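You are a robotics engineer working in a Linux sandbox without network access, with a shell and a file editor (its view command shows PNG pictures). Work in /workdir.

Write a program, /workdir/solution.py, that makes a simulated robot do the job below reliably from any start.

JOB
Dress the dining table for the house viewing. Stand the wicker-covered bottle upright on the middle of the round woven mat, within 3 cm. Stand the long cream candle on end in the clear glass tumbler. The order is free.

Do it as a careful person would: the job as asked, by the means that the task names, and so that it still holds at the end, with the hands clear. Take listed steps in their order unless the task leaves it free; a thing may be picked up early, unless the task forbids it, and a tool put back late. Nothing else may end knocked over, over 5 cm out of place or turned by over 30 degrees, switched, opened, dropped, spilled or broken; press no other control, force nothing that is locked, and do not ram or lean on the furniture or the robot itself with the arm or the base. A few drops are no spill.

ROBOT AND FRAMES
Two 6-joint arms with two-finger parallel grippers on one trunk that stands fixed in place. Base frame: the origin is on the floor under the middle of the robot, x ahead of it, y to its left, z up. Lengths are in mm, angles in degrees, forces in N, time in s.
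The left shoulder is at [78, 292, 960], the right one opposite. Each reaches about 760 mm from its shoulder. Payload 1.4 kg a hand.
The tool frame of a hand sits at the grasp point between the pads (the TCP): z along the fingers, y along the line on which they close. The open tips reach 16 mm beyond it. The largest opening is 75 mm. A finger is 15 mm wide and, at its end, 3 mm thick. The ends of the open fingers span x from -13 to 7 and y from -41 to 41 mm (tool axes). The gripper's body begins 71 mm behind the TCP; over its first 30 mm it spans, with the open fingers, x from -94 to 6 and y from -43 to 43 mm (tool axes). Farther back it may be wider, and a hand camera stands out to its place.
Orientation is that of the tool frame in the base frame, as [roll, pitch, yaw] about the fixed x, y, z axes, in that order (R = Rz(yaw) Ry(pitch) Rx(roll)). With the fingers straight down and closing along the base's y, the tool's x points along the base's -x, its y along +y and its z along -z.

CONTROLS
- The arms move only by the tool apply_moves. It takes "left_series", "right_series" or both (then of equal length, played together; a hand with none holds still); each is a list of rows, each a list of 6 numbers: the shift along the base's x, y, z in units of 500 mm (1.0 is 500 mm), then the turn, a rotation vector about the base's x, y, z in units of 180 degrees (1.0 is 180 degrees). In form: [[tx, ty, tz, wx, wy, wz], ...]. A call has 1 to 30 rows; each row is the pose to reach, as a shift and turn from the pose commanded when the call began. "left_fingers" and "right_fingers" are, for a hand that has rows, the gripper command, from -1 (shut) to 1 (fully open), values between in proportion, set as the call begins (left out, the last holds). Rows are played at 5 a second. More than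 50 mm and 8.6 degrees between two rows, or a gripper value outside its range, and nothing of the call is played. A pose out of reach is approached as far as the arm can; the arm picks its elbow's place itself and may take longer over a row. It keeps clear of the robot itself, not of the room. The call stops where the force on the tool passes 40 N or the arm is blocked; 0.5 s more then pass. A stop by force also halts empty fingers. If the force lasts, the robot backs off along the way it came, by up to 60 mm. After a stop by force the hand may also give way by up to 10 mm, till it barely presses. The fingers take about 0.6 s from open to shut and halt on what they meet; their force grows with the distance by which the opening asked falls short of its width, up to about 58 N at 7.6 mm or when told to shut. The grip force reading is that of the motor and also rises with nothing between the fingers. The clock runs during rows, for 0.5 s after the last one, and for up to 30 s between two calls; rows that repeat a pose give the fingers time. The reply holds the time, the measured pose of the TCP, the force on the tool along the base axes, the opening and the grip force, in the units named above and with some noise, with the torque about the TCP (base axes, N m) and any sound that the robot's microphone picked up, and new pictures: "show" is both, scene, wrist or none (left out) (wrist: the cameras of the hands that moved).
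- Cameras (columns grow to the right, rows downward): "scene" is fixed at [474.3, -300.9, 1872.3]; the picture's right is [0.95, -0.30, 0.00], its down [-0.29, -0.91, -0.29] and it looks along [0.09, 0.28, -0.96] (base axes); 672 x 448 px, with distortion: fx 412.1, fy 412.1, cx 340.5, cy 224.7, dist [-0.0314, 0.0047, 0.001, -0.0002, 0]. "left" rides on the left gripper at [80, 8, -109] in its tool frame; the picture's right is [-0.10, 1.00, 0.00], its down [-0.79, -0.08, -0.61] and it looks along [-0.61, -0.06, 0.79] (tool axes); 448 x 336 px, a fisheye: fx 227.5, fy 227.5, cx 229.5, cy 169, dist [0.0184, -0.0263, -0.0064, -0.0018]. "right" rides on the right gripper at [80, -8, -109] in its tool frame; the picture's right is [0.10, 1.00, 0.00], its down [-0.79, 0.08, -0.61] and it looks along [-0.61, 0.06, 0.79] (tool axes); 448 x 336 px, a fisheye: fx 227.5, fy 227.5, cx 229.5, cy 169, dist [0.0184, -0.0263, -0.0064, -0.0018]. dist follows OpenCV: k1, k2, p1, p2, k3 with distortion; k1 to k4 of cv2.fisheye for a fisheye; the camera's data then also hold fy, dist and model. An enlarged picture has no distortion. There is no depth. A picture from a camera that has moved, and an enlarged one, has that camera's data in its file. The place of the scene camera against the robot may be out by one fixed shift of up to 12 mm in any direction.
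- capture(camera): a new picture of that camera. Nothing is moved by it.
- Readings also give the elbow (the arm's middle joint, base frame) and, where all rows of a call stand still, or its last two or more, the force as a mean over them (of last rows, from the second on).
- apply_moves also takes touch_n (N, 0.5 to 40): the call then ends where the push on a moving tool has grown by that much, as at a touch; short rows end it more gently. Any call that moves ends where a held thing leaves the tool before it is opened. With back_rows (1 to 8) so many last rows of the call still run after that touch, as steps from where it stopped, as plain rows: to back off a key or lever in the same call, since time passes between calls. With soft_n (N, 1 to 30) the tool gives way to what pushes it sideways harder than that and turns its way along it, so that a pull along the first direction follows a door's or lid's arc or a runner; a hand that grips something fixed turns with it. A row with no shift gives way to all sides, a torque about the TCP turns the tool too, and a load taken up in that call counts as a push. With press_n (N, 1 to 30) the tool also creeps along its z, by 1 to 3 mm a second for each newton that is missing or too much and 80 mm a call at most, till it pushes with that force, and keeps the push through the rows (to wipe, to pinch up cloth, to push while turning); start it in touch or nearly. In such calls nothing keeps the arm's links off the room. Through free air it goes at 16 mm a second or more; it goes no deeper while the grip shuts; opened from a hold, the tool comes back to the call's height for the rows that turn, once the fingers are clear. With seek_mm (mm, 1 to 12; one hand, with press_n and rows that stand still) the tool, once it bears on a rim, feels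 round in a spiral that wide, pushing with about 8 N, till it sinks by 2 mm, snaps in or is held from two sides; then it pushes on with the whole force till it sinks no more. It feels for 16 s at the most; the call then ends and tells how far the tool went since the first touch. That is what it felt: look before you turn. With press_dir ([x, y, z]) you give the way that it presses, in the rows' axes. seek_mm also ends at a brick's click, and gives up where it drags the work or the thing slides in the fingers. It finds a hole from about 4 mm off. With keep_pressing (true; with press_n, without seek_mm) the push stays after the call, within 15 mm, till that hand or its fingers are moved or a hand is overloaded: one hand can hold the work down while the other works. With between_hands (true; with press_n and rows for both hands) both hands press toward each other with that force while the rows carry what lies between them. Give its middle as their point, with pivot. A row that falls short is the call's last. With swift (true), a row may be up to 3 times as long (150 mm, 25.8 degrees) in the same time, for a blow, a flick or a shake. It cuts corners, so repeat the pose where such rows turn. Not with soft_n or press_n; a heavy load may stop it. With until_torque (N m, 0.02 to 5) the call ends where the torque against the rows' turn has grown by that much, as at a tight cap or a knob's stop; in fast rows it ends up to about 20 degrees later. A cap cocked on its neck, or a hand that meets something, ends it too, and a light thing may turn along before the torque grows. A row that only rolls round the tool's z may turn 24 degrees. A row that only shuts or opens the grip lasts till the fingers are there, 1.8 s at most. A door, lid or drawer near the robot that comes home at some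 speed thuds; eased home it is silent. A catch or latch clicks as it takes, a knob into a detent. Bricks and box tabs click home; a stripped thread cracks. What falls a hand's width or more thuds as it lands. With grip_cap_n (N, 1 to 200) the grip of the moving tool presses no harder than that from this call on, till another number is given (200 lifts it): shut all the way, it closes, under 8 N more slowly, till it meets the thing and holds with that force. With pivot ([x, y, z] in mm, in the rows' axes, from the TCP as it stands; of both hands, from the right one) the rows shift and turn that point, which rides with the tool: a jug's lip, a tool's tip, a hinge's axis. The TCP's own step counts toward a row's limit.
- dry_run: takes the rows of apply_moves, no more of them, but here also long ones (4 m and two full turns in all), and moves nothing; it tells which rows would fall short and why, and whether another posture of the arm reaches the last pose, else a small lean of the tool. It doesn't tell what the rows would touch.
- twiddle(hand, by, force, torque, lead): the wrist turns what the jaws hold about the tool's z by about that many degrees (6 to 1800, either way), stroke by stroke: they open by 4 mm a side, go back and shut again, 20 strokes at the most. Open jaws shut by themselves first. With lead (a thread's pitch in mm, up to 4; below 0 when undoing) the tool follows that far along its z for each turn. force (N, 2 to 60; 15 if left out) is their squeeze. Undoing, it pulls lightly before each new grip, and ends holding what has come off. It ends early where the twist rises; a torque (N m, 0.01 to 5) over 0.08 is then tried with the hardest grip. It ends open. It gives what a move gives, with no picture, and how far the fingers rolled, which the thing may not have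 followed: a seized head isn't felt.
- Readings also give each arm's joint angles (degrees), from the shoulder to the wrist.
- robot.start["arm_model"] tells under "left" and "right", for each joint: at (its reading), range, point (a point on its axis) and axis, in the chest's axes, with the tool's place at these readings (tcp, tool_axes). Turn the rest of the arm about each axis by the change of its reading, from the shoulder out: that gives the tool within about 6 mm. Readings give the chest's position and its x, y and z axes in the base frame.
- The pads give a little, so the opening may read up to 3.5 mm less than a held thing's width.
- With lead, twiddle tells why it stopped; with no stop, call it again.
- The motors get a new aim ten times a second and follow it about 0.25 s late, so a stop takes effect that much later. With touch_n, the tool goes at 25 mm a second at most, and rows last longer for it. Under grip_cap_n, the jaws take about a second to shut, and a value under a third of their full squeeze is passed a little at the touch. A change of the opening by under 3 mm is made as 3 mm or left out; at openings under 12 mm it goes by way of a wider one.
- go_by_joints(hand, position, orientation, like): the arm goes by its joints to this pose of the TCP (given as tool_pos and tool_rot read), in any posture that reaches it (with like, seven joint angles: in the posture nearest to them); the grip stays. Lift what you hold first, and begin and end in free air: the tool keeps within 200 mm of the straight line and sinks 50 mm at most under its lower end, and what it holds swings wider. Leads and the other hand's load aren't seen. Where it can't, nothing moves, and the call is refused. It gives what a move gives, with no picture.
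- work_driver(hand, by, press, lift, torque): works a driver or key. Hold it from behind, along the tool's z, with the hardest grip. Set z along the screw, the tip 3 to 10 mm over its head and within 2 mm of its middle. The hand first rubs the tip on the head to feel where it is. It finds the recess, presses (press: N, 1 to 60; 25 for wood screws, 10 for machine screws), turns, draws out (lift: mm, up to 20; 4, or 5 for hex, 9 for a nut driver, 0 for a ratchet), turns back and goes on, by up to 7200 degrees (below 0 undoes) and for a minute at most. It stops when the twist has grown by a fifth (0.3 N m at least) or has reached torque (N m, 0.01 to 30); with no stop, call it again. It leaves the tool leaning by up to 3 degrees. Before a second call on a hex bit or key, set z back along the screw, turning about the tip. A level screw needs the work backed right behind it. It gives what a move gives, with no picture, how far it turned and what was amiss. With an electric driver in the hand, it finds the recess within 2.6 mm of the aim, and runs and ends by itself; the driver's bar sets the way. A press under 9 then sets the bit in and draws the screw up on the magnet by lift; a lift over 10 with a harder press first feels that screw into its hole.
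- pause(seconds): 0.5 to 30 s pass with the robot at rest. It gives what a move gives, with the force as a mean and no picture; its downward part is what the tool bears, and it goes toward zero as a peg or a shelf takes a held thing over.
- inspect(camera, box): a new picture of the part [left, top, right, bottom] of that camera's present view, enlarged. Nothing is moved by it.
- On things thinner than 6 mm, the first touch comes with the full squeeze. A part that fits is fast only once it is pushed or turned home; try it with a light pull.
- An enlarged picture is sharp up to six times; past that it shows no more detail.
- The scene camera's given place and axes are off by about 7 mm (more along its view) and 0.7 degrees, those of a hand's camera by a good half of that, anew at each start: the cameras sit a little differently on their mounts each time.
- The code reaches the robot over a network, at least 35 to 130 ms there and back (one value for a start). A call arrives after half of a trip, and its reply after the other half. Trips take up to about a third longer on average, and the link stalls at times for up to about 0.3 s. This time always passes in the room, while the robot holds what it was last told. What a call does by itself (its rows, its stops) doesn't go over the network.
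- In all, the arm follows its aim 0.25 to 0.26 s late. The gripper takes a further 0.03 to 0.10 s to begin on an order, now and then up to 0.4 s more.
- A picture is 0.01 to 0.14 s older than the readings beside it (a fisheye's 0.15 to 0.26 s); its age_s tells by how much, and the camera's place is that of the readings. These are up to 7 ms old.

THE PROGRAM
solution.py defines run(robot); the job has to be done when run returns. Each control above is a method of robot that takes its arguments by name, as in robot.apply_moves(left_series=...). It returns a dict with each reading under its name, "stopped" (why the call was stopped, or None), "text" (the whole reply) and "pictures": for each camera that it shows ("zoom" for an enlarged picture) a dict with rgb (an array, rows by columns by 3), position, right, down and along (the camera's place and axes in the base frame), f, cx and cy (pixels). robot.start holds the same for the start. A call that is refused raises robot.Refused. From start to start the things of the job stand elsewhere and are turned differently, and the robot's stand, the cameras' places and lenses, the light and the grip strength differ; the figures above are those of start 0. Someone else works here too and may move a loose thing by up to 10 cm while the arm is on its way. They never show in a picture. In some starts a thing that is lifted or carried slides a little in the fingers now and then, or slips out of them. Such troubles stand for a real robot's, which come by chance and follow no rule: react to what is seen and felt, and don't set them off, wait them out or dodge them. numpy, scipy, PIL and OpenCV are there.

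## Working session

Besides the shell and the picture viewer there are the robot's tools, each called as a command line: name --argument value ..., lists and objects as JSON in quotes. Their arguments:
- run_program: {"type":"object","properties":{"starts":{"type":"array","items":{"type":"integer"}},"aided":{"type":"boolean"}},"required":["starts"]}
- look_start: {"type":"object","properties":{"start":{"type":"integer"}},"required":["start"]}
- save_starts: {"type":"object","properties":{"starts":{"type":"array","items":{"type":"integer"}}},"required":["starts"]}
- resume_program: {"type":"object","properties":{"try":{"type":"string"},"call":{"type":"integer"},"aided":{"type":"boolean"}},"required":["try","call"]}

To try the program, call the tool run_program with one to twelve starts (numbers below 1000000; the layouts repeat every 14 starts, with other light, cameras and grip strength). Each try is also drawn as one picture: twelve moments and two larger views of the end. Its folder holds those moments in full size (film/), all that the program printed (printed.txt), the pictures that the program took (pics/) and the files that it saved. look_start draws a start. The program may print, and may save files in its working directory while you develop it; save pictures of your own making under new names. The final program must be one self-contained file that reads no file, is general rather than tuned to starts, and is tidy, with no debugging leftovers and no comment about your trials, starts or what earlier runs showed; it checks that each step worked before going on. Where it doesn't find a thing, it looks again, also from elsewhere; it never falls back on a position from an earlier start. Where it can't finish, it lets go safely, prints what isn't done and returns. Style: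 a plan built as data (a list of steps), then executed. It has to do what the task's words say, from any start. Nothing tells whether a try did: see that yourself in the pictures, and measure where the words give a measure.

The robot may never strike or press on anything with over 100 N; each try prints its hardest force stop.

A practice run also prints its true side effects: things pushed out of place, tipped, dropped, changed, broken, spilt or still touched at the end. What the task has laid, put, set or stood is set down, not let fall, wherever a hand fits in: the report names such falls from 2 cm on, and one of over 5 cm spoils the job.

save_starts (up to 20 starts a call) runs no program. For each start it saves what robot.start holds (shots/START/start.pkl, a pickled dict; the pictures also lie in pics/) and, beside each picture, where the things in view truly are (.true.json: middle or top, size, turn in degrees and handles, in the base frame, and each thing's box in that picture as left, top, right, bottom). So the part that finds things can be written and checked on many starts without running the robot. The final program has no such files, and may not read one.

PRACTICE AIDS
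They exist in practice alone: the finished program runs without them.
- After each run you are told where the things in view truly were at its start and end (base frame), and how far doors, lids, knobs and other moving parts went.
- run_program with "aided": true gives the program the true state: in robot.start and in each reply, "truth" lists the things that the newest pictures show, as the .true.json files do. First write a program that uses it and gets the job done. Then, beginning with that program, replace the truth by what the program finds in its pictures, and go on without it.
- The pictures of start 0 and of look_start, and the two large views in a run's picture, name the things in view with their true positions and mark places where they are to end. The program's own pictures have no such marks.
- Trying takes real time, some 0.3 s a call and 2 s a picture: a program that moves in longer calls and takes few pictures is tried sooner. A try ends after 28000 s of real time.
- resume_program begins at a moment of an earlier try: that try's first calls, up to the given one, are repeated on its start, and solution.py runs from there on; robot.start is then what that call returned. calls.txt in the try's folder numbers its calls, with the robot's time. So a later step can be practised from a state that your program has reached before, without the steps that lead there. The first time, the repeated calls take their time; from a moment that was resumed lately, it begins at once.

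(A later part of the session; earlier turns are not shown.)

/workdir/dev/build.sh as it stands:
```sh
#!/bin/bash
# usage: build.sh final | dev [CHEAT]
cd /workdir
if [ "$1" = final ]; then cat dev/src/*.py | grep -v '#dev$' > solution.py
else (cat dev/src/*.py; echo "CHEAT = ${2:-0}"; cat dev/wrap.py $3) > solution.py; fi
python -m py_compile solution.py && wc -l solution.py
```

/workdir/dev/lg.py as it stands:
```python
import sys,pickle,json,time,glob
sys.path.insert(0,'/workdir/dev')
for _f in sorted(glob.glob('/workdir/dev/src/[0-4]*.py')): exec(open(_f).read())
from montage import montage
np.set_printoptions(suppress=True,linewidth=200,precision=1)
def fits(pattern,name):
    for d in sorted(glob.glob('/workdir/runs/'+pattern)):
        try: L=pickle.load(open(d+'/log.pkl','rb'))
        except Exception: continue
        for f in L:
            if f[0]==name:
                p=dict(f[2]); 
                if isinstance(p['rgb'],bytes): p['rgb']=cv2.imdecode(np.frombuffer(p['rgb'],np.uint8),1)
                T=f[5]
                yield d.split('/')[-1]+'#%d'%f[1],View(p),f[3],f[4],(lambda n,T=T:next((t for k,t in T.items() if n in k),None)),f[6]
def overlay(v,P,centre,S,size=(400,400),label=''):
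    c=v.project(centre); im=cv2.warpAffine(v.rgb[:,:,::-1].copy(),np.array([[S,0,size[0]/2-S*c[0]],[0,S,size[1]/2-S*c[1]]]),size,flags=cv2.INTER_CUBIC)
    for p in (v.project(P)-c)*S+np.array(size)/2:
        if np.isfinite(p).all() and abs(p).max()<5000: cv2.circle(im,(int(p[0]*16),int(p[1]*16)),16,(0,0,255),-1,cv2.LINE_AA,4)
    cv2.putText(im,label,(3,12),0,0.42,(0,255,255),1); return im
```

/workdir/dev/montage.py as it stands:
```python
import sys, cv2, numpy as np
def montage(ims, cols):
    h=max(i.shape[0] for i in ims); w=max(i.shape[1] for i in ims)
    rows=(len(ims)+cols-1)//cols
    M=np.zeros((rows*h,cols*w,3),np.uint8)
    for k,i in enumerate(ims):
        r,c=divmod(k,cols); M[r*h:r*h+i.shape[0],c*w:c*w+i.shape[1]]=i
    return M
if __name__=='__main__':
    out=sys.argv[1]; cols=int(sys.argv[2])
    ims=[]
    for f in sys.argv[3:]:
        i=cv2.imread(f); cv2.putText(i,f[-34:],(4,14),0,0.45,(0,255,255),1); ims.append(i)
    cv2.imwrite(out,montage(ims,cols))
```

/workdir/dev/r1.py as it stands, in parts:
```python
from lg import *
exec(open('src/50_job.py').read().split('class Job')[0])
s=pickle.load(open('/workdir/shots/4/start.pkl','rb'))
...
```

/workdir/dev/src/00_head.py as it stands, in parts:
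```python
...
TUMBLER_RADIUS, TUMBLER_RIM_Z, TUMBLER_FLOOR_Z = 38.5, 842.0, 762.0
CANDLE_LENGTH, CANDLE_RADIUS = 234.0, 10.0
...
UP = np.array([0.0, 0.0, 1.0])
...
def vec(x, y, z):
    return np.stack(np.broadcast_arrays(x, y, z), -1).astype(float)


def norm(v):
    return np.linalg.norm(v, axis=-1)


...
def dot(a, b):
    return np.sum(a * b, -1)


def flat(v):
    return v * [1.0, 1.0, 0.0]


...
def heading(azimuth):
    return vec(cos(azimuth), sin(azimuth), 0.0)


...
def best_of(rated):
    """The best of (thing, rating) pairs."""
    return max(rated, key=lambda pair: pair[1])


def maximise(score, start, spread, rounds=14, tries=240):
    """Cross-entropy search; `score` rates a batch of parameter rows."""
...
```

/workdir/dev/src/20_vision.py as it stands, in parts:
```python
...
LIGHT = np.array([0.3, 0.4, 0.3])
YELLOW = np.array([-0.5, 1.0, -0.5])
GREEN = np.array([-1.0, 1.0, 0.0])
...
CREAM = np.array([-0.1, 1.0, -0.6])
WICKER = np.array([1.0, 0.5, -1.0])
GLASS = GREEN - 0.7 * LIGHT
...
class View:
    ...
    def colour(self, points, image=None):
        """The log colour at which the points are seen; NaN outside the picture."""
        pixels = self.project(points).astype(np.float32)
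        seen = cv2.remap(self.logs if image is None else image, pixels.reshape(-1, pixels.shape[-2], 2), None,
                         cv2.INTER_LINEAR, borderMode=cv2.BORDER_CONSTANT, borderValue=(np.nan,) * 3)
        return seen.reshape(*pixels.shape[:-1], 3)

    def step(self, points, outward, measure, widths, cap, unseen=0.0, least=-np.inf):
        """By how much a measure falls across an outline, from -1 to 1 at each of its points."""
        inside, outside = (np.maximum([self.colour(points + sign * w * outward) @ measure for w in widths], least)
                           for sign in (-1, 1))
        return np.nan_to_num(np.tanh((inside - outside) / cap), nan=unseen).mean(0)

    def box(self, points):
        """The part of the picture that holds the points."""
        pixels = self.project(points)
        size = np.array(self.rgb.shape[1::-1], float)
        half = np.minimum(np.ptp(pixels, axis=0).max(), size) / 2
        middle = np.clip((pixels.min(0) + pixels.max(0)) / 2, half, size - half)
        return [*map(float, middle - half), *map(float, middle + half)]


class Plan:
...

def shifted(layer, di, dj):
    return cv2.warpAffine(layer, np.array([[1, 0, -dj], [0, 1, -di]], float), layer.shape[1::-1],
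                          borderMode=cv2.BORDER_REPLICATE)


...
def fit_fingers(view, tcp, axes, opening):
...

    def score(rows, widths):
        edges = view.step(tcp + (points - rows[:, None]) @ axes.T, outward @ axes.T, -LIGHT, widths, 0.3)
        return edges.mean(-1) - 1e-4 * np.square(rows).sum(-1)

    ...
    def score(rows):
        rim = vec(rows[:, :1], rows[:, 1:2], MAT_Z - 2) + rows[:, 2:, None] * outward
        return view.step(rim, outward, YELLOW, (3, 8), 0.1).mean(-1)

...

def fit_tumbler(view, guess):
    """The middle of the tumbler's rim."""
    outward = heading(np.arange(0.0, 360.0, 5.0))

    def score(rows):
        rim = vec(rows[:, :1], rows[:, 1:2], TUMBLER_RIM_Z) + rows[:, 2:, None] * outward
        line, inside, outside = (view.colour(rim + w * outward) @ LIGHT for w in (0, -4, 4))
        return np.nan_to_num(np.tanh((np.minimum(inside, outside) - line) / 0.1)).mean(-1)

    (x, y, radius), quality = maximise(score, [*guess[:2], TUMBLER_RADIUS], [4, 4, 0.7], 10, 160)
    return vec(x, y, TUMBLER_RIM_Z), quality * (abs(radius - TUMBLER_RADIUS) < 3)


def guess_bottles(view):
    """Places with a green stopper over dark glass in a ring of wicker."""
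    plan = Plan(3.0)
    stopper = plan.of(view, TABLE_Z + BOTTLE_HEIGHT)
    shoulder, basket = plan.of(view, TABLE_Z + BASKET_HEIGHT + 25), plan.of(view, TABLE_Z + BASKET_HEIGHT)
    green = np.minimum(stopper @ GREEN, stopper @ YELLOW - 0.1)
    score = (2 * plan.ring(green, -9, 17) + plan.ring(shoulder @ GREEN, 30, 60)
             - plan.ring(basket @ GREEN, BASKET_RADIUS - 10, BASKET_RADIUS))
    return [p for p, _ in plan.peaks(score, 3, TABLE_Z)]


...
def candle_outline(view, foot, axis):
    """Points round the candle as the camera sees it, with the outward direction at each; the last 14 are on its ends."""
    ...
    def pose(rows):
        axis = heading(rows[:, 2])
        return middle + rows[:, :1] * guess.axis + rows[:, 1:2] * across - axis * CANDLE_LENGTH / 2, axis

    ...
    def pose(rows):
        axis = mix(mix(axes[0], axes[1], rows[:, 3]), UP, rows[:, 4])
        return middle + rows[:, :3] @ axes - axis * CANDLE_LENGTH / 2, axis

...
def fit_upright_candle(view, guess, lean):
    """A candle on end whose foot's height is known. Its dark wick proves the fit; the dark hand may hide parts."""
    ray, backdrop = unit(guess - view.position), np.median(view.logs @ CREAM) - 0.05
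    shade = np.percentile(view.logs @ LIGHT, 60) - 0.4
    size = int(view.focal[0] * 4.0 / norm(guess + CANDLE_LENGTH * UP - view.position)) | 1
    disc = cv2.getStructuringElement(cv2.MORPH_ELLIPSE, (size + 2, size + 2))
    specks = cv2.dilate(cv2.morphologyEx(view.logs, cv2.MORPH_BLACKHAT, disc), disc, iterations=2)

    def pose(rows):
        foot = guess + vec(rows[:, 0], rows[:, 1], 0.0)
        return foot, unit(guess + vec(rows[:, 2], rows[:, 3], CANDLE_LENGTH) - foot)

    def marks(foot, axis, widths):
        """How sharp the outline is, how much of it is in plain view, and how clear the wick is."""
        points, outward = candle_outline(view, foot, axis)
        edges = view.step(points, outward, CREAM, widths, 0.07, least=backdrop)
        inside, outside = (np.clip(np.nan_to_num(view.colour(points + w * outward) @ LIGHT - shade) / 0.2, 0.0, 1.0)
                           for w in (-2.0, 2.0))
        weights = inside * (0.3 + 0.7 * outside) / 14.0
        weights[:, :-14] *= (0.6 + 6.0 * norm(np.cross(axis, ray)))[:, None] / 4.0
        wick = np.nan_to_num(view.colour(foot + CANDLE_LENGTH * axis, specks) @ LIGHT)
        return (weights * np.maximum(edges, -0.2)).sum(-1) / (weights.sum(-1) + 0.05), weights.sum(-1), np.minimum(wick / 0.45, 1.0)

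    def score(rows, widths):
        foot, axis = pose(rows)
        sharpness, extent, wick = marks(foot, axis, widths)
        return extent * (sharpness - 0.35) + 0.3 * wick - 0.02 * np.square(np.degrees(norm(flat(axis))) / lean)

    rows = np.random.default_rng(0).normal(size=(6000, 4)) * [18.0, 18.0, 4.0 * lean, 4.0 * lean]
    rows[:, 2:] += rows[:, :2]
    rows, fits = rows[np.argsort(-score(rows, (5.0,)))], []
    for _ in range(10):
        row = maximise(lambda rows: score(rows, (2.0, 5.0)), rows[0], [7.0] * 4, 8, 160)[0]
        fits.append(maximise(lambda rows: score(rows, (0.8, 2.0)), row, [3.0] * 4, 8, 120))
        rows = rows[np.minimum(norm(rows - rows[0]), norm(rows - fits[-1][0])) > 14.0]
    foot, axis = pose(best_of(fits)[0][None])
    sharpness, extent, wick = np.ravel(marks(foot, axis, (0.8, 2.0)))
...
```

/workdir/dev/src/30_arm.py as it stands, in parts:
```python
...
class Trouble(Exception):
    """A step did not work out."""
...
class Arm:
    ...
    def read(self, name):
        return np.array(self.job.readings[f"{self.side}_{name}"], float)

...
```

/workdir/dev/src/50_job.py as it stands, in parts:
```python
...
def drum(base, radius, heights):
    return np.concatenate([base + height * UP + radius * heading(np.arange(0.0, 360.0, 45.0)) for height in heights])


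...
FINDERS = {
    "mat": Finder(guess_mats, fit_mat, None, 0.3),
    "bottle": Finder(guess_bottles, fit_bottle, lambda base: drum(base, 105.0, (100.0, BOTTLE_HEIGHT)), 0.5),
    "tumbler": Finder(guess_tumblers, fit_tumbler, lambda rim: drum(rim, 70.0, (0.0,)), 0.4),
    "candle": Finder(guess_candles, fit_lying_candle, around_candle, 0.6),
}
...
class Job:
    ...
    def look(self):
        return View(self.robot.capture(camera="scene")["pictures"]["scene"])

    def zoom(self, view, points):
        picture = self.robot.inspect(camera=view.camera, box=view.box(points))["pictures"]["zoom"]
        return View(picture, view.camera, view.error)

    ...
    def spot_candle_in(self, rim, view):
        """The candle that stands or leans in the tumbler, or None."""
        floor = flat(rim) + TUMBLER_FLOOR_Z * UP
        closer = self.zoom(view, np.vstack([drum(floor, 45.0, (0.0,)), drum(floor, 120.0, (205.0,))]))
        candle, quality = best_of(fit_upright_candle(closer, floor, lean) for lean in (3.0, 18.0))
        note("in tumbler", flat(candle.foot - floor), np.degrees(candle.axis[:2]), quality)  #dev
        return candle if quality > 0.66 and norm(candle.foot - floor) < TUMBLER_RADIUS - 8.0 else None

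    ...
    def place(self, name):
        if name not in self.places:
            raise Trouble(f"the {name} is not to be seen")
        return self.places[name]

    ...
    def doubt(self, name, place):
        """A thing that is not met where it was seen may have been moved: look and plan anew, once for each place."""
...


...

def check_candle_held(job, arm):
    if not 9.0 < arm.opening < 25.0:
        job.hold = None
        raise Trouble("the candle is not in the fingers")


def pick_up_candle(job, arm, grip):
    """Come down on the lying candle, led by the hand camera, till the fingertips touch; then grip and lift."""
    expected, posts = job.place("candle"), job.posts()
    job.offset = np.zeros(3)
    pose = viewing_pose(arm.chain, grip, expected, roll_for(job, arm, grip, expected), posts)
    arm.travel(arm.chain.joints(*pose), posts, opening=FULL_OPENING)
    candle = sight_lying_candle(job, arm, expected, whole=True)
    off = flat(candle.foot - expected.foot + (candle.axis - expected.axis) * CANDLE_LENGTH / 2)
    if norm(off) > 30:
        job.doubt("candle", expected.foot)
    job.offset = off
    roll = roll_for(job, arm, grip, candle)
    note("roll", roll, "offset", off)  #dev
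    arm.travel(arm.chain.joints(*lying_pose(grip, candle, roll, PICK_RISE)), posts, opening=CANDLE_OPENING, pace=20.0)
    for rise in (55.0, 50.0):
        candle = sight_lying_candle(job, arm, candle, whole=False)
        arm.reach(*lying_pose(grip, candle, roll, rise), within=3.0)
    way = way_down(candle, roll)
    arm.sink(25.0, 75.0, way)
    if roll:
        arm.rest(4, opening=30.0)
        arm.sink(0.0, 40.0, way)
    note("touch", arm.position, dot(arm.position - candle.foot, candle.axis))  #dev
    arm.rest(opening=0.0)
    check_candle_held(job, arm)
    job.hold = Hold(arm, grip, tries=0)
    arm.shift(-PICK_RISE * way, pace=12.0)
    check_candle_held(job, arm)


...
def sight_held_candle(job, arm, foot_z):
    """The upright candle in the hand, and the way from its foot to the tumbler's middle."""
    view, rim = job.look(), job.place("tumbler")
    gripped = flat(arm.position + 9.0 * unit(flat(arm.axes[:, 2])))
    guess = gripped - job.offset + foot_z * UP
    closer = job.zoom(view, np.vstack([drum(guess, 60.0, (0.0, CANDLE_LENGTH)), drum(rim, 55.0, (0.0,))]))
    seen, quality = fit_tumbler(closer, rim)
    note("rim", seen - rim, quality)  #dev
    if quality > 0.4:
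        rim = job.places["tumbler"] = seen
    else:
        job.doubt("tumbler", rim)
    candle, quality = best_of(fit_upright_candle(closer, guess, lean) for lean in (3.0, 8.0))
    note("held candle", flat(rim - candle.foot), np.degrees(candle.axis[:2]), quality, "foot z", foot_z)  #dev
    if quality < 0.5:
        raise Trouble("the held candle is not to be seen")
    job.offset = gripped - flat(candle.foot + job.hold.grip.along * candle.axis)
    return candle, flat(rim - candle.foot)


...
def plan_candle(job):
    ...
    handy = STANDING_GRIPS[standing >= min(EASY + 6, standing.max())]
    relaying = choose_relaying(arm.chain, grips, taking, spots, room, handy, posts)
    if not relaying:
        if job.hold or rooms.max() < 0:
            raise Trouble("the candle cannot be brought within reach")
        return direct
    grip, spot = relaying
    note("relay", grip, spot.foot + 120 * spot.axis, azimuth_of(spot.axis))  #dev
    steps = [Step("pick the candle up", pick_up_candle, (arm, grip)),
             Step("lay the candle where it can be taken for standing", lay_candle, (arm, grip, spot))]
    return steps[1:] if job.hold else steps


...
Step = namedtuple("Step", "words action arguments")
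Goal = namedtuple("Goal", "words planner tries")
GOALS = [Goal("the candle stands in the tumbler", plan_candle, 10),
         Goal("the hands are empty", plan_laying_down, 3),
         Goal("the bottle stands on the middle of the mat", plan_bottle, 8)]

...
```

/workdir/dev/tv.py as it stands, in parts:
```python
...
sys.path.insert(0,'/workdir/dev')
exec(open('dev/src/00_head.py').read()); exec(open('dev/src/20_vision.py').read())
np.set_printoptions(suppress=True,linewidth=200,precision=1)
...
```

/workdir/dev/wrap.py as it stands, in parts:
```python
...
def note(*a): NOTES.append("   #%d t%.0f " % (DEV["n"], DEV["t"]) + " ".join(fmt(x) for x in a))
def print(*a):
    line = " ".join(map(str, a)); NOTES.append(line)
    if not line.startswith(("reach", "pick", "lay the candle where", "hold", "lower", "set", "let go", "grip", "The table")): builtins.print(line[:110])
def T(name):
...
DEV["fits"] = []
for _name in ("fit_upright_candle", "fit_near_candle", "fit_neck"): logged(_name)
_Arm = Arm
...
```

View /workdir/dev/m1.png

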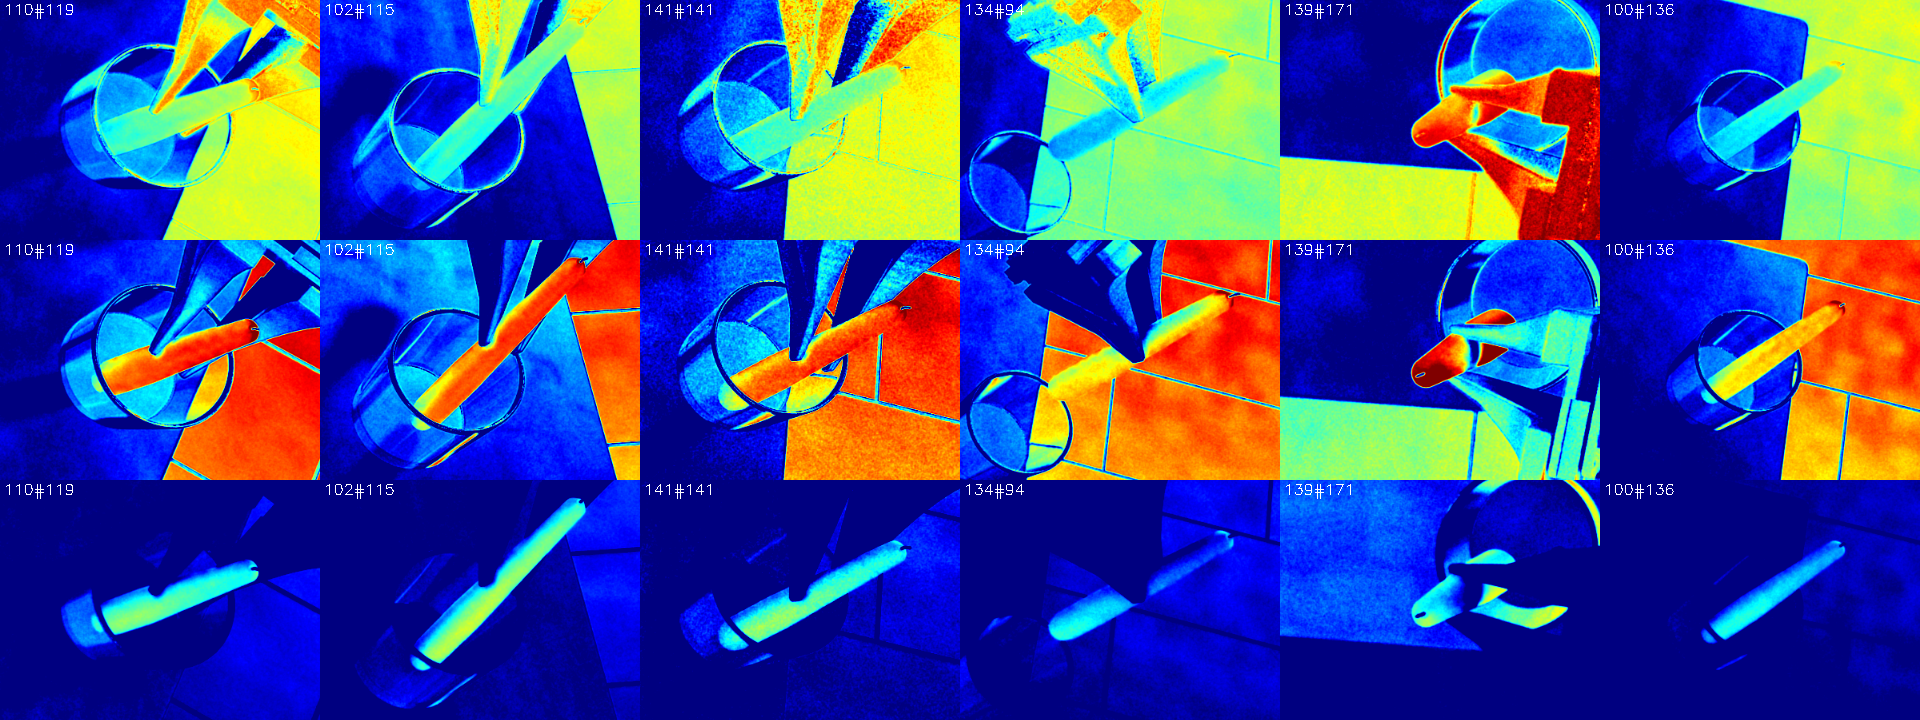

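```bash
cd /workdir/dev; python - <<'EOF'
p='src/20_vision.py'; s=open(p).read()
s=s.replace('''    shade = np.percentile(view.logs @ LIGHT, 60) - 0.4
''','''    shade, wood = np.percentile(view.logs @ LIGHT, 60) - 0.4, np.percentile(view.logs @ IVORY, 15) + 0.11
''')
old=s[s.index('        edges = view.step(points, outward, CREAM'):s.index('    def score(rows, widths):\n        foot, axis = pose(rows)\n        sharpness')]
new='''        inside, outside = (view.colour(points + w * outward) for w in (-2.0, 2.0))
        edges = view.step(points, outward, CREAM, widths, 0.07, least=backdrop)
        edges = np.clip(edges, -0.2, ramp(inside @ IVORY, wood, 0.08))
        lit = ramp(inside @ LIGHT, shade, 0.2)
        weights = lit * (0.3 + 0.7 * ramp(outside @ LIGHT, shade, 0.2)) / 14.0
        weights[:, :-14] *= (0.15 + 1.5 * norm(np.cross(axis, ray)))[:, None]
        wick = ramp(view.colour(foot + CANDLE_LENGTH * axis, specks) @ LIGHT, 0.0, 0.45)
        extent = weights.sum(-1)
        return dot(weights, edges) / (extent + 0.05), extent, wick * ramp(lit[:, -7:].mean(-1), 0.0, 0.6)

'''
s=s.replace(old,new)
s=s.replace("WICKER = np.array","IVORY = np.array([-0.7, 1.0, 0.0])\nWICKER = np.array")
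s=s.replace('''def shifted(layer''','''def ramp(value, start, width):
    return np.clip(np.nan_to_num((value - start) / width), 0.0, 1.0)


def shifted(layer''')
open(p,'w').write(s)
EOF
time python u8.py 6 18
```

```text
119 pos [0.49, 0.58, 0.58, 0.61, 0.62, 0.62, 0.62, 0.62, 0.62, 0.64, 0.64, 0.65, 0.65, 0.65, 0.66, 0.68] 
 neg [(0.43, 51), (0.43, 24), (0.36, 83), (0.34, 50), (0.34, 27), (0.33, 28), (0.32, 27), (0.31, 37), (0.31, 26), (0.31, 26)]
 moved [('102#115', 3.3), ('110#119', 2.7), ('111#102', 1.4), ('134#94', 3.2), ('134#103', 3.0), ('134#155', 1.5), ('134#164', 2.7), ('134#168', 15.0), ('134#222', 5.6), ('136#161', 5.0), ('138#99', 22.1), ('138#103', 14.6), ('138#162', 8.9), ('139#120', 15.4), ('139#171', 9.0), ('139#179', 9.3), ('139#285', 8.6), ('139#293', 9.1), ('141#141', 5.5)]
real	2m5.400s
user	3m38.448s
sys	0m12.499s
```

View /workdir/dev/m1.png

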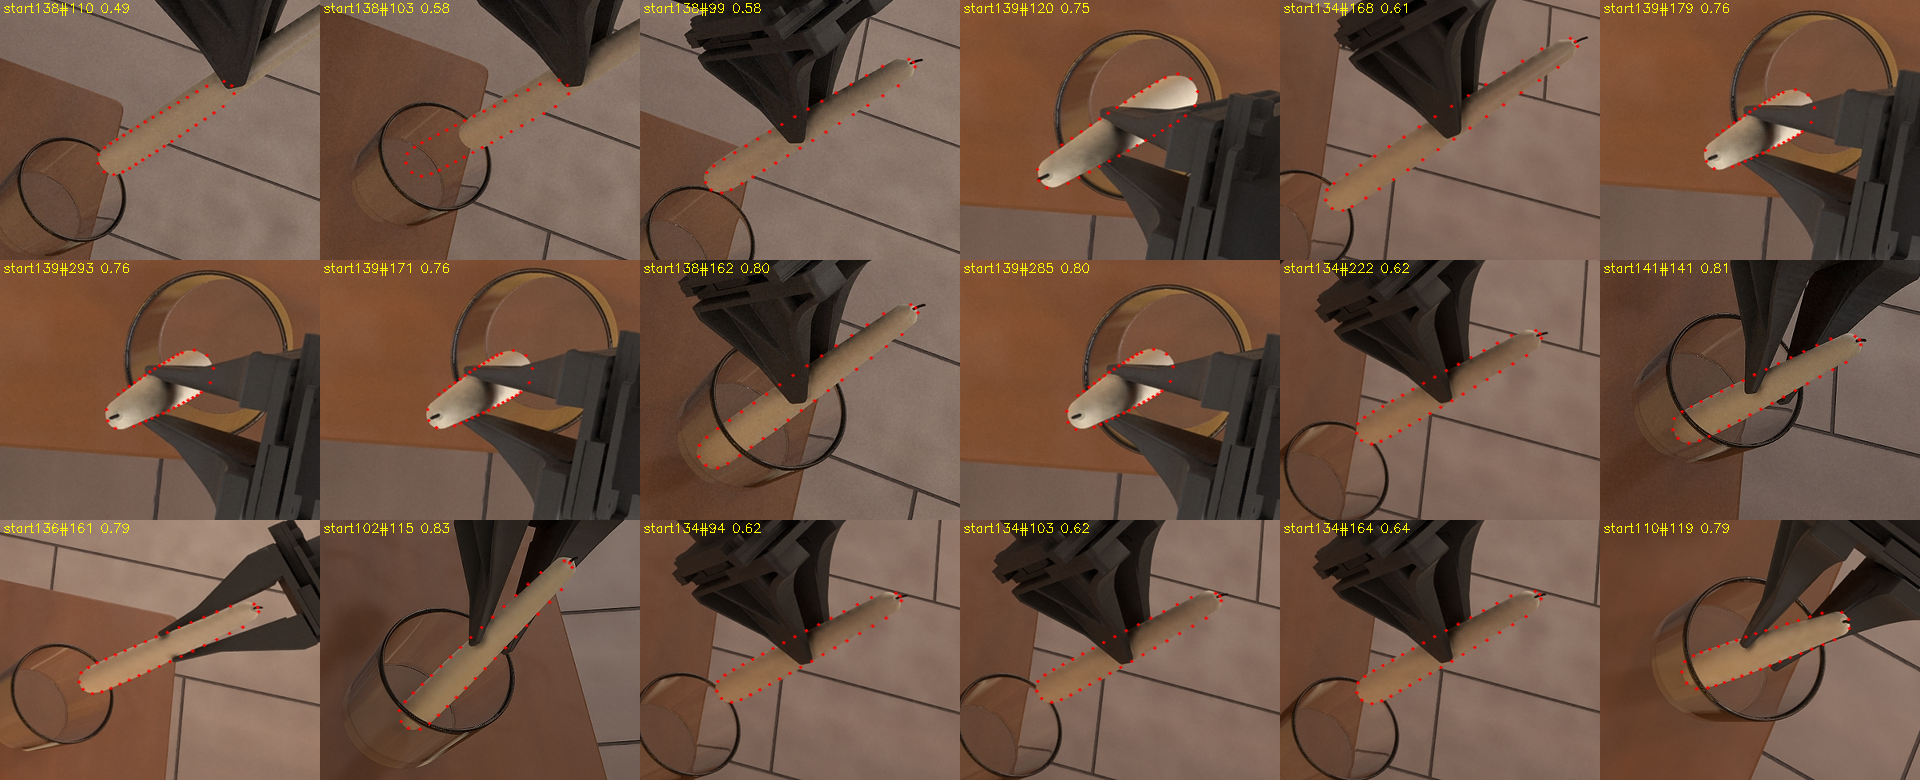

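```bash
cd /workdir/dev; python - <<'EOF'
p='src/20_vision.py'; s=open(p).read()
s=s.replace("np.random.default_rng(0).normal(size=(6000, 4)) * [18.0, 18.0, 4.0 * lean, 4.0 * lean]","np.random.default_rng(0).standard_t(4, (16000, 4)) * [18.0, 18.0, 4.0 * lean, 4.0 * lean]")
s=s.replace("+ 0.3 * wick - 0.02 * np.square(np.degrees(norm(flat(axis))) / lean)","+ 0.3 * wick - 0.01 * np.degrees(norm(flat(axis)))")
s=s.replace('''    """A candle on end whose foot's height is known. Its dark wick proves the fit; the dark hand may hide parts."""''','''    """A candle on end, off plumb by about `lean`, whose foot's height is known.

    Its dark wick proves the fit; the dark hand may hide parts of it.
    """''')
open(p,'w').write(s)
p='src/50_job.py'; s=open(p).read()
s=s.replace("best_of(fit_upright_candle(closer, guess, lean) for lean in (3.0, 8.0))","fit_upright_candle(closer, guess, 6.0)")
s=s.replace("best_of(fit_upright_candle(closer, floor, lean) for lean in (3.0, 18.0))","fit_upright_candle(closer, floor, 12.0)")
s=s.replace("quality > 0.66 and norm(candle.foot - floor) < TUMBLER_RADIUS - 8.0","quality > 0.58 and norm(candle.foot - floor) < TUMBLER_RADIUS - 4.0")
open(p,'w').write(s)
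EOF
time python u8.py 6 12; python - <<'EOF'
import cv2; i=cv2.imread('/workdir/dev/m1.png'); cv2.imwrite('/workdir/dev/m1.png',i[:520])
EOF
```

```text
119 pos [0.06, 0.06, 0.58, 0.61, 0.62, 0.62, 0.62, 0.62, 0.63, 0.64, 0.64, 0.65, 0.65, 0.65, 0.66, 0.68] 
 neg [(0.76, 129), (0.74, 131), (0.71, 84), (0.54, 110), (0.43, 98), (0.42, 110), (0.41, 113), (0.37, 50), (0.31, 72), (0.3, 141)]
 moved [('102#115', 3.3), ('110#119', 2.6), ('111#102', 1.5), ('134#94', 3.2), ('134#103', 3.0), ('134#155', 1.5), ('134#164', 2.8), ('134#168', 2.4), ('134#222', 5.6), ('136#161', 5.0), ('138#99', 22.2), ('138#103', 14.2), ('138#107', 34.0), ('138#110', 10.9), ('139#120', 15.4), ('139#171', 9.0), ('139#179', 9.3), ('139#285', 8.6), ('139#293', 9.1), ('141#141', 5.5)]
real	2m38.327s
user	4m22.383s
sys	0m26.661s
```

View /workdir/dev/m1.png

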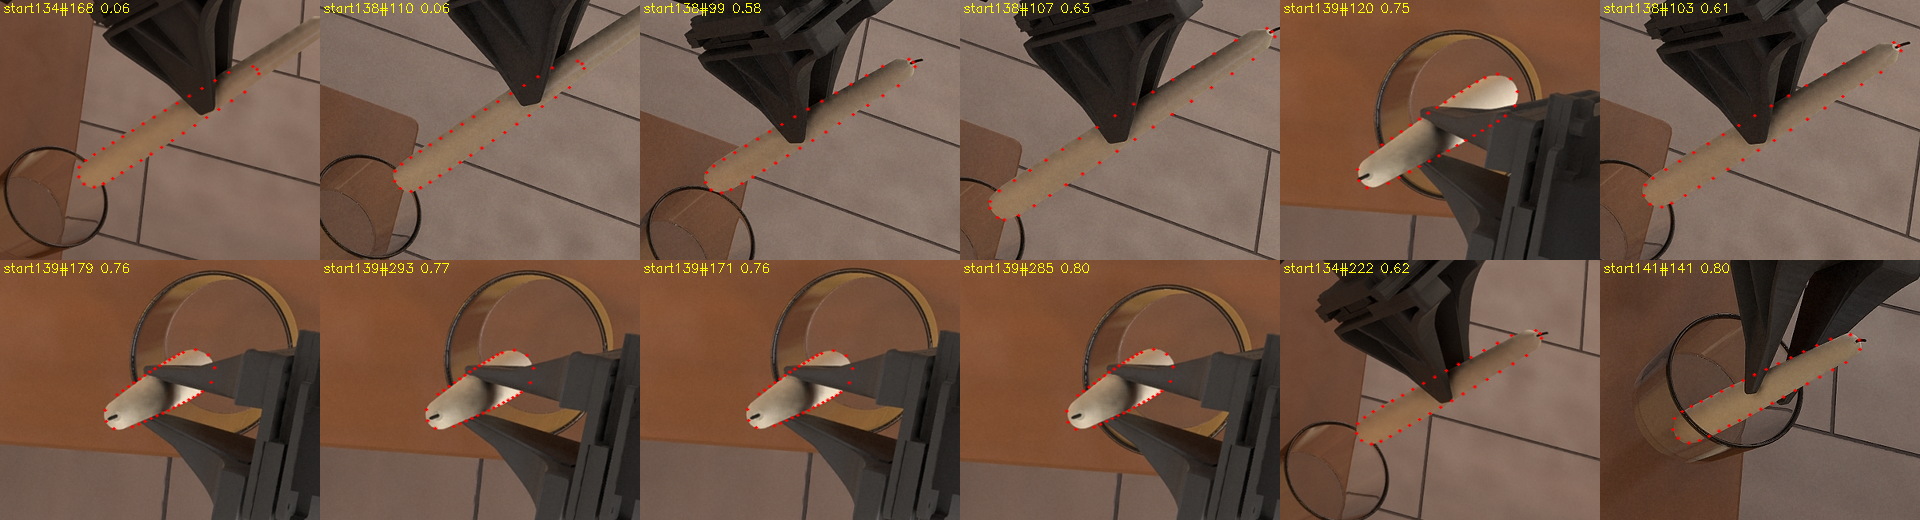

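```bash
cd /workdir/dev; python - <<'EOF'
p='src/20_vision.py'; s=open(p).read()
old=s[s.index('def fit_tumbler'):s.index('def guess_bottles')]
new='''def fit_tumbler(view, guess):
    """The middle of the tumbler's rim, of which the dark hand may hide a part."""
    outward, shade = heading(np.arange(0.0, 360.0, 5.0)), view.shade()

    def score(rows):
        rim = vec(rows[:, :1], rows[:, 1:2], TUMBLER_RIM_Z) + rows[:, 2:, None] * outward
        line, inside, outside = (view.colour(rim + w * outward) @ LIGHT for w in (0, -4, 4))
        beside = np.minimum(inside, outside)
        lit = ramp(beside, shade, 0.2)
        return dot(lit, np.nan_to_num(np.tanh((beside - line) / 0.1))) / (0.75 * lit.sum(-1) + 0.25 * len(outward))

    (x, y, radius), quality = maximise(score, [*guess[:2], TUMBLER_RADIUS], [4, 4, 0.7], 10, 160)
    return vec(x, y, TUMBLER_RIM_Z), quality * (abs(radius - TUMBLER_RADIUS) < 3)


'''
s=s.replace(old,new)
s=s.replace("    shade, wood = np.percentile(view.logs @ LIGHT, 60) - 0.4, np","    shade, wood = view.shade(), np")
s=s.replace('''    def box(self, points):''','''    def shade(self):
        """The brightness under which a spot counts as the robot's hand or its shadow."""
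        return np.percentile(self.logs @ LIGHT, 60) - 0.4

    def box(self, points):''')
open(p,'w').write(s)

p='src/50_job.py'; s=open(p).read()
s=s.replace('''def check_candle_held(job, arm):''','''def check_tumbler(job):
    """Before the hand works low beside it: is the tumbler still where it was seen?"""
    rim = job.place("tumbler")
    seen, quality = fit_tumbler(job.zoom(job.look(), drum(rim, 70.0, (0.0,))), rim)
    note("check rim", seen - rim, quality)  #dev
    if quality < 0.3:
        job.doubt("tumbler", rim)


def check_candle_held(job, arm):''')
s=s.replace('''        job.doubt("candle", expected.foot)
    job.offset = off
''','''        job.doubt("candle", expected.foot)
    check_tumbler(job)
    job.offset = off
''')
s=s.replace('''    if quality > 0.4:
        rim = job.places["tumbler"] = seen
    else:
        job.doubt("tumbler", rim)
''','''    if quality < 0.3:
        raise Trouble("the tumbler is not seen under the candle")
    rim = job.places["tumbler"] = seen
''')
s=s.replace('''    steps = [Step("pick the candle up", pick_up_candle, (arm, grip)),
             Step("lay the candle where it can be taken for standing", lay_candle, (arm, grip, spot))]
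    return steps[1:] if job.hold else steps
''','''    laying = Step("lay the candle where it can be taken for standing", lay_candle, (arm, grip, spot))
    if job.hold:
        return [laying]
    return [Step("pick the candle up", pick_up_candle, (arm, grip)),
            Step("check the tumbler's place", check_tumbler, ()), laying]
''')
s=s.replace("    if norm(off) > 30:\n","    if norm(off) > 40:\n")
s=s.replace('GOALS = [Goal("the candle stands in the tumbler", plan_candle, 10),','GOALS = [Goal("the candle stands in the tumbler", plan_candle, 14),').replace('plan_bottle, 8)]','plan_bottle, 10)]')
open(p,'w').write(s)
p='wrap.py'; s=open(p).read()
s=s.replace('("reach", "pick",','("reach", "check", "pick",').replace('("fit_upright_candle", "fit_near_candle", "fit_neck")','("fit_upright_candle", "fit_near_candle", "fit_neck", "fit_tumbler")')
open(p,'w').write(s)
EOF
cat > u11.py <<'EOF'
exec(open('/workdir/dev/lg.py').read())
P=[];N=[]
for tag,v,a,out,T,rd in fits('03[1-3]_start*','fit_upright_candle'):
    if a[1]!=3.0: continue
    t=np.array(T('tumbler')['centre']); 
    if a[0][2]<800 and T('candle')['centre'][2]<850: base=a[0]; cur=tag.split('#')[0]; ref=fit_tumbler(v,flat(base)+842*UP)[0]; tt=t
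    if norm(t-tt)>2: continue
    r,q=fit_tumbler(v,ref); P.append((round(q,2),int(norm(r-ref)),tag[9:]))
    d=heading(len(P)*77.0)*(25+len(P)%60); r,q=fit_tumbler(v,ref+d)
    if norm(r-ref)>3: N.append((round(q,2),int(norm(d))))
print(len(P),sorted(P)[:12],'max shift',sorted(p[1] for p in P)[-6:]); print(sorted(N)[::-1][:10])
EOF
python u11.py | sed 's/np.float64//g'
```

```text
293 [((0.23), 1, '100#83'), ((0.26), 2, '100#87'), ((0.28), 2, '136#157'), ((0.29), 0, '136#161'), ((0.3), 0, '136#169'), ((0.31), 0, '136#165'), ((0.34), 0, '100#52'), ((0.34), 0, '100#6'), ((0.35), 2, '100#128'), ((0.36), 0, '100#124'), ((0.37), 2, '100#136'), ((0.38), 2, '100#155')] max shift [2, 2, 2, 2, 2, 2]
[((0.68), 49), ((0.46), 34), ((0.33), 58), ((0.32), 43), ((0.28), 66), ((0.27), 33), ((0.26), 67), ((0.25), 65), ((0.23), 75), ((0.22), 80)]
```

```bash
cd /workdir/dev; python - <<'EOF'
p='src/20_vision.py'; s=open(p).read()
s=s.replace('''        """The brightness under which a spot counts as the robot's hand or its shadow."""
        return np.percentile(self.logs @ LIGHT, 60) - 0.4''','''        """The redness under which a spot counts as the robot's dark hand."""
        return np.percentile(self.logs @ RED, 60) - 0.55''')
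s=s.replace("YELLOW = np.array","RED = np.array([1.3, -0.3, 0.0])\nYELLOW = np.array")
s=s.replace("lit = ramp(inside @ LIGHT, shade, 0.2)","lit = ramp(inside @ RED, shade, 0.2)").replace("ramp(outside @ LIGHT, shade, 0.2)","ramp(outside @ RED, shade, 0.2)")
s=s.replace('''        line, inside, outside = (view.colour(rim + w * outward) @ LIGHT for w in (0, -4, 4))
        beside = np.minimum(inside, outside)
        lit = ramp(beside, shade, 0.2)
        return dot(lit, np.nan_to_num(np.tanh((beside - line) / 0.1))) / (0.75 * lit.sum(-1) + 0.25 * len(outward))
''','''        line, *beside = (view.colour(rim + w * outward) for w in (0, -4, 4))
        lit = ramp(np.min(np.dot(beside, RED), 0), shade, 0.2)
        dark = np.nan_to_num(np.tanh((np.min(np.dot(beside, LIGHT), 0) - line @ LIGHT) / 0.1))
        return dot(lit, dark) / (0.7 * lit.sum(-1) + 0.3 * len(outward))
''')
open(p,'w').write(s)
EOF
python u11.py | sed 's/np.float64//g'; python u8.py 6 12
```

```text
293 [((0.65), 0, '139#285'), ((0.68), 0, '139#115'), ((0.68), 0, '139#124'), ((0.68), 0, '139#179'), ((0.7), 0, '139#171'), ((0.72), 1, '139#111'), ((0.73), 0, '106#31'), ((0.73), 0, '139#293'), ((0.73), 1, '139#281'), ((0.76), 1, '106#35'), ((0.76), 1, '140#143'), ((0.77), 0, '139#175')] max shift [1, 1, 1, 1, 1, 1]
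[((0.42), 25), ((0.29), 39), ((0.24), 29), ((0.23), 67), ((0.21), 66), ((0.21), 43), ((0.2), 80), ((0.2), 73), ((0.2), 43), ((0.19), 75)]
119 pos [0.46, 0.5, 0.51, 0.56, 0.57, 0.57, 0.58, 0.58, 0.6, 0.61, 0.65, 0.66, 0.68, 0.7, 0.7, 0.7] 
 neg [(0.8, 131), (0.52, 118), (0.48, 96), (0.38, 50), (0.3, 142), (0.29, 114), (0.28, 101), (0.27, 191), (0.26, 46), (0.2, 154)]
 moved [('100#128', 3.6), ('102#115', 3.3), ('105#155', 3.9), ('134#94', 3.2), ('134#103', 3.1), ('134#155', 1.7), ('134#164', 2.8), ('134#168', 13.1), ('134#222', 5.4), ('136#161', 5.1), ('138#99', 22.3), ('138#107', 34.1), ('138#162', 9.3), ('138#174', 2.7), ('139#120', 15.4), ('139#171', 9.1), ('139#179', 9.3), ('139#285', 8.7), ('139#293', 9.1), ('141#141', 5.7), ('141#183', 5.0)]
```

```bash
cd /workdir/dev; cat > u12.py <<'EOF'
exec(open('/workdir/dev/lg.py').read())
A={f[0][4:]:f for f in fits('03[1-9]_start*','fit_upright_candle') if f[2][1] in (3.0,6.0,12.0)}
ims=[]
for n in sys.argv[1:]:
    tag,v,a,out,T,rd=A['start'+n]; c,q=fit_upright_candle(v,a[0],6.0)
    ims.append(overlay(v,candle_outline(v,c.foot[None],c.axis[None])[0][0][::2],c.foot+117*c.axis,0.8,(320,260),'%s %.2f'%(n,q)))
cv2.imwrite('m1.png',montage(ims,6))
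EOF
python u12.py 100#128 105#155 138#162 138#174 141#183 134#168 138#103 138#110 138#99 134#94 100#83 138#107
```

```text
(no output)
```

View /workdir/dev/m1.png

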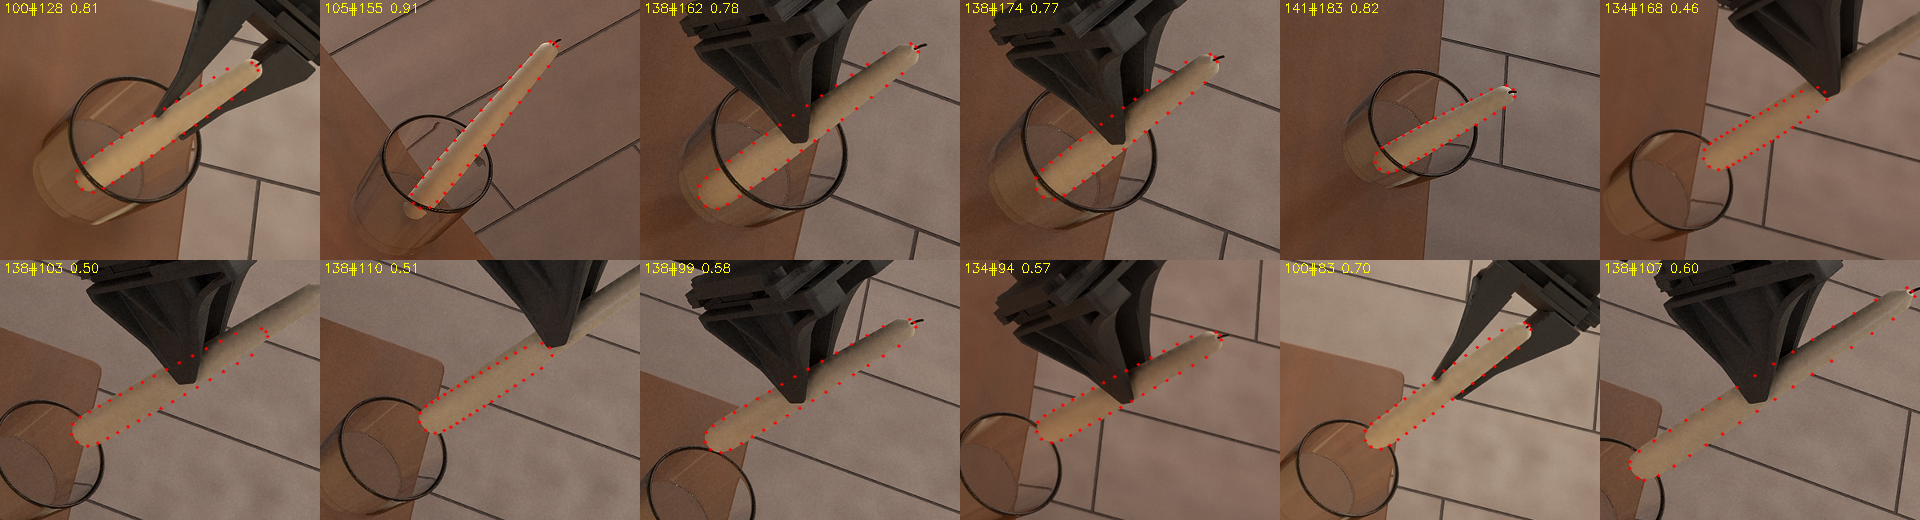

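```bash
cd /workdir/dev; python - <<'EOF'
p='src/20_vision.py'; s=open(p).read()
s=s.replace("- 0.01 * np.degrees(norm(flat(axis)))","- 0.06 * np.degrees(norm(flat(axis))) / lean")
open(p,'w').write(s)
p='src/50_job.py'; s=open(p).read()
s=s.replace("fit_upright_candle(closer, guess, 6.0)","fit_upright_candle(closer, guess, 4.5)")
s=s.replace('''    if quality < 0.5:
        raise Trouble("the held candle''','''    if quality < 0.45:
        raise Trouble("the held candle''')
s=s.replace("    if quality < 0.3:\n","    if quality < FINDERS[\"tumbler\"].sure:\n").replace("drum(rim, 70.0, (0.0,)), 0.4)","drum(rim, 70.0, (0.0,)), 0.48)")
open(p,'w').write(s)
EOF
./build.sh dev 0
```

```text
1569 solution.py
```

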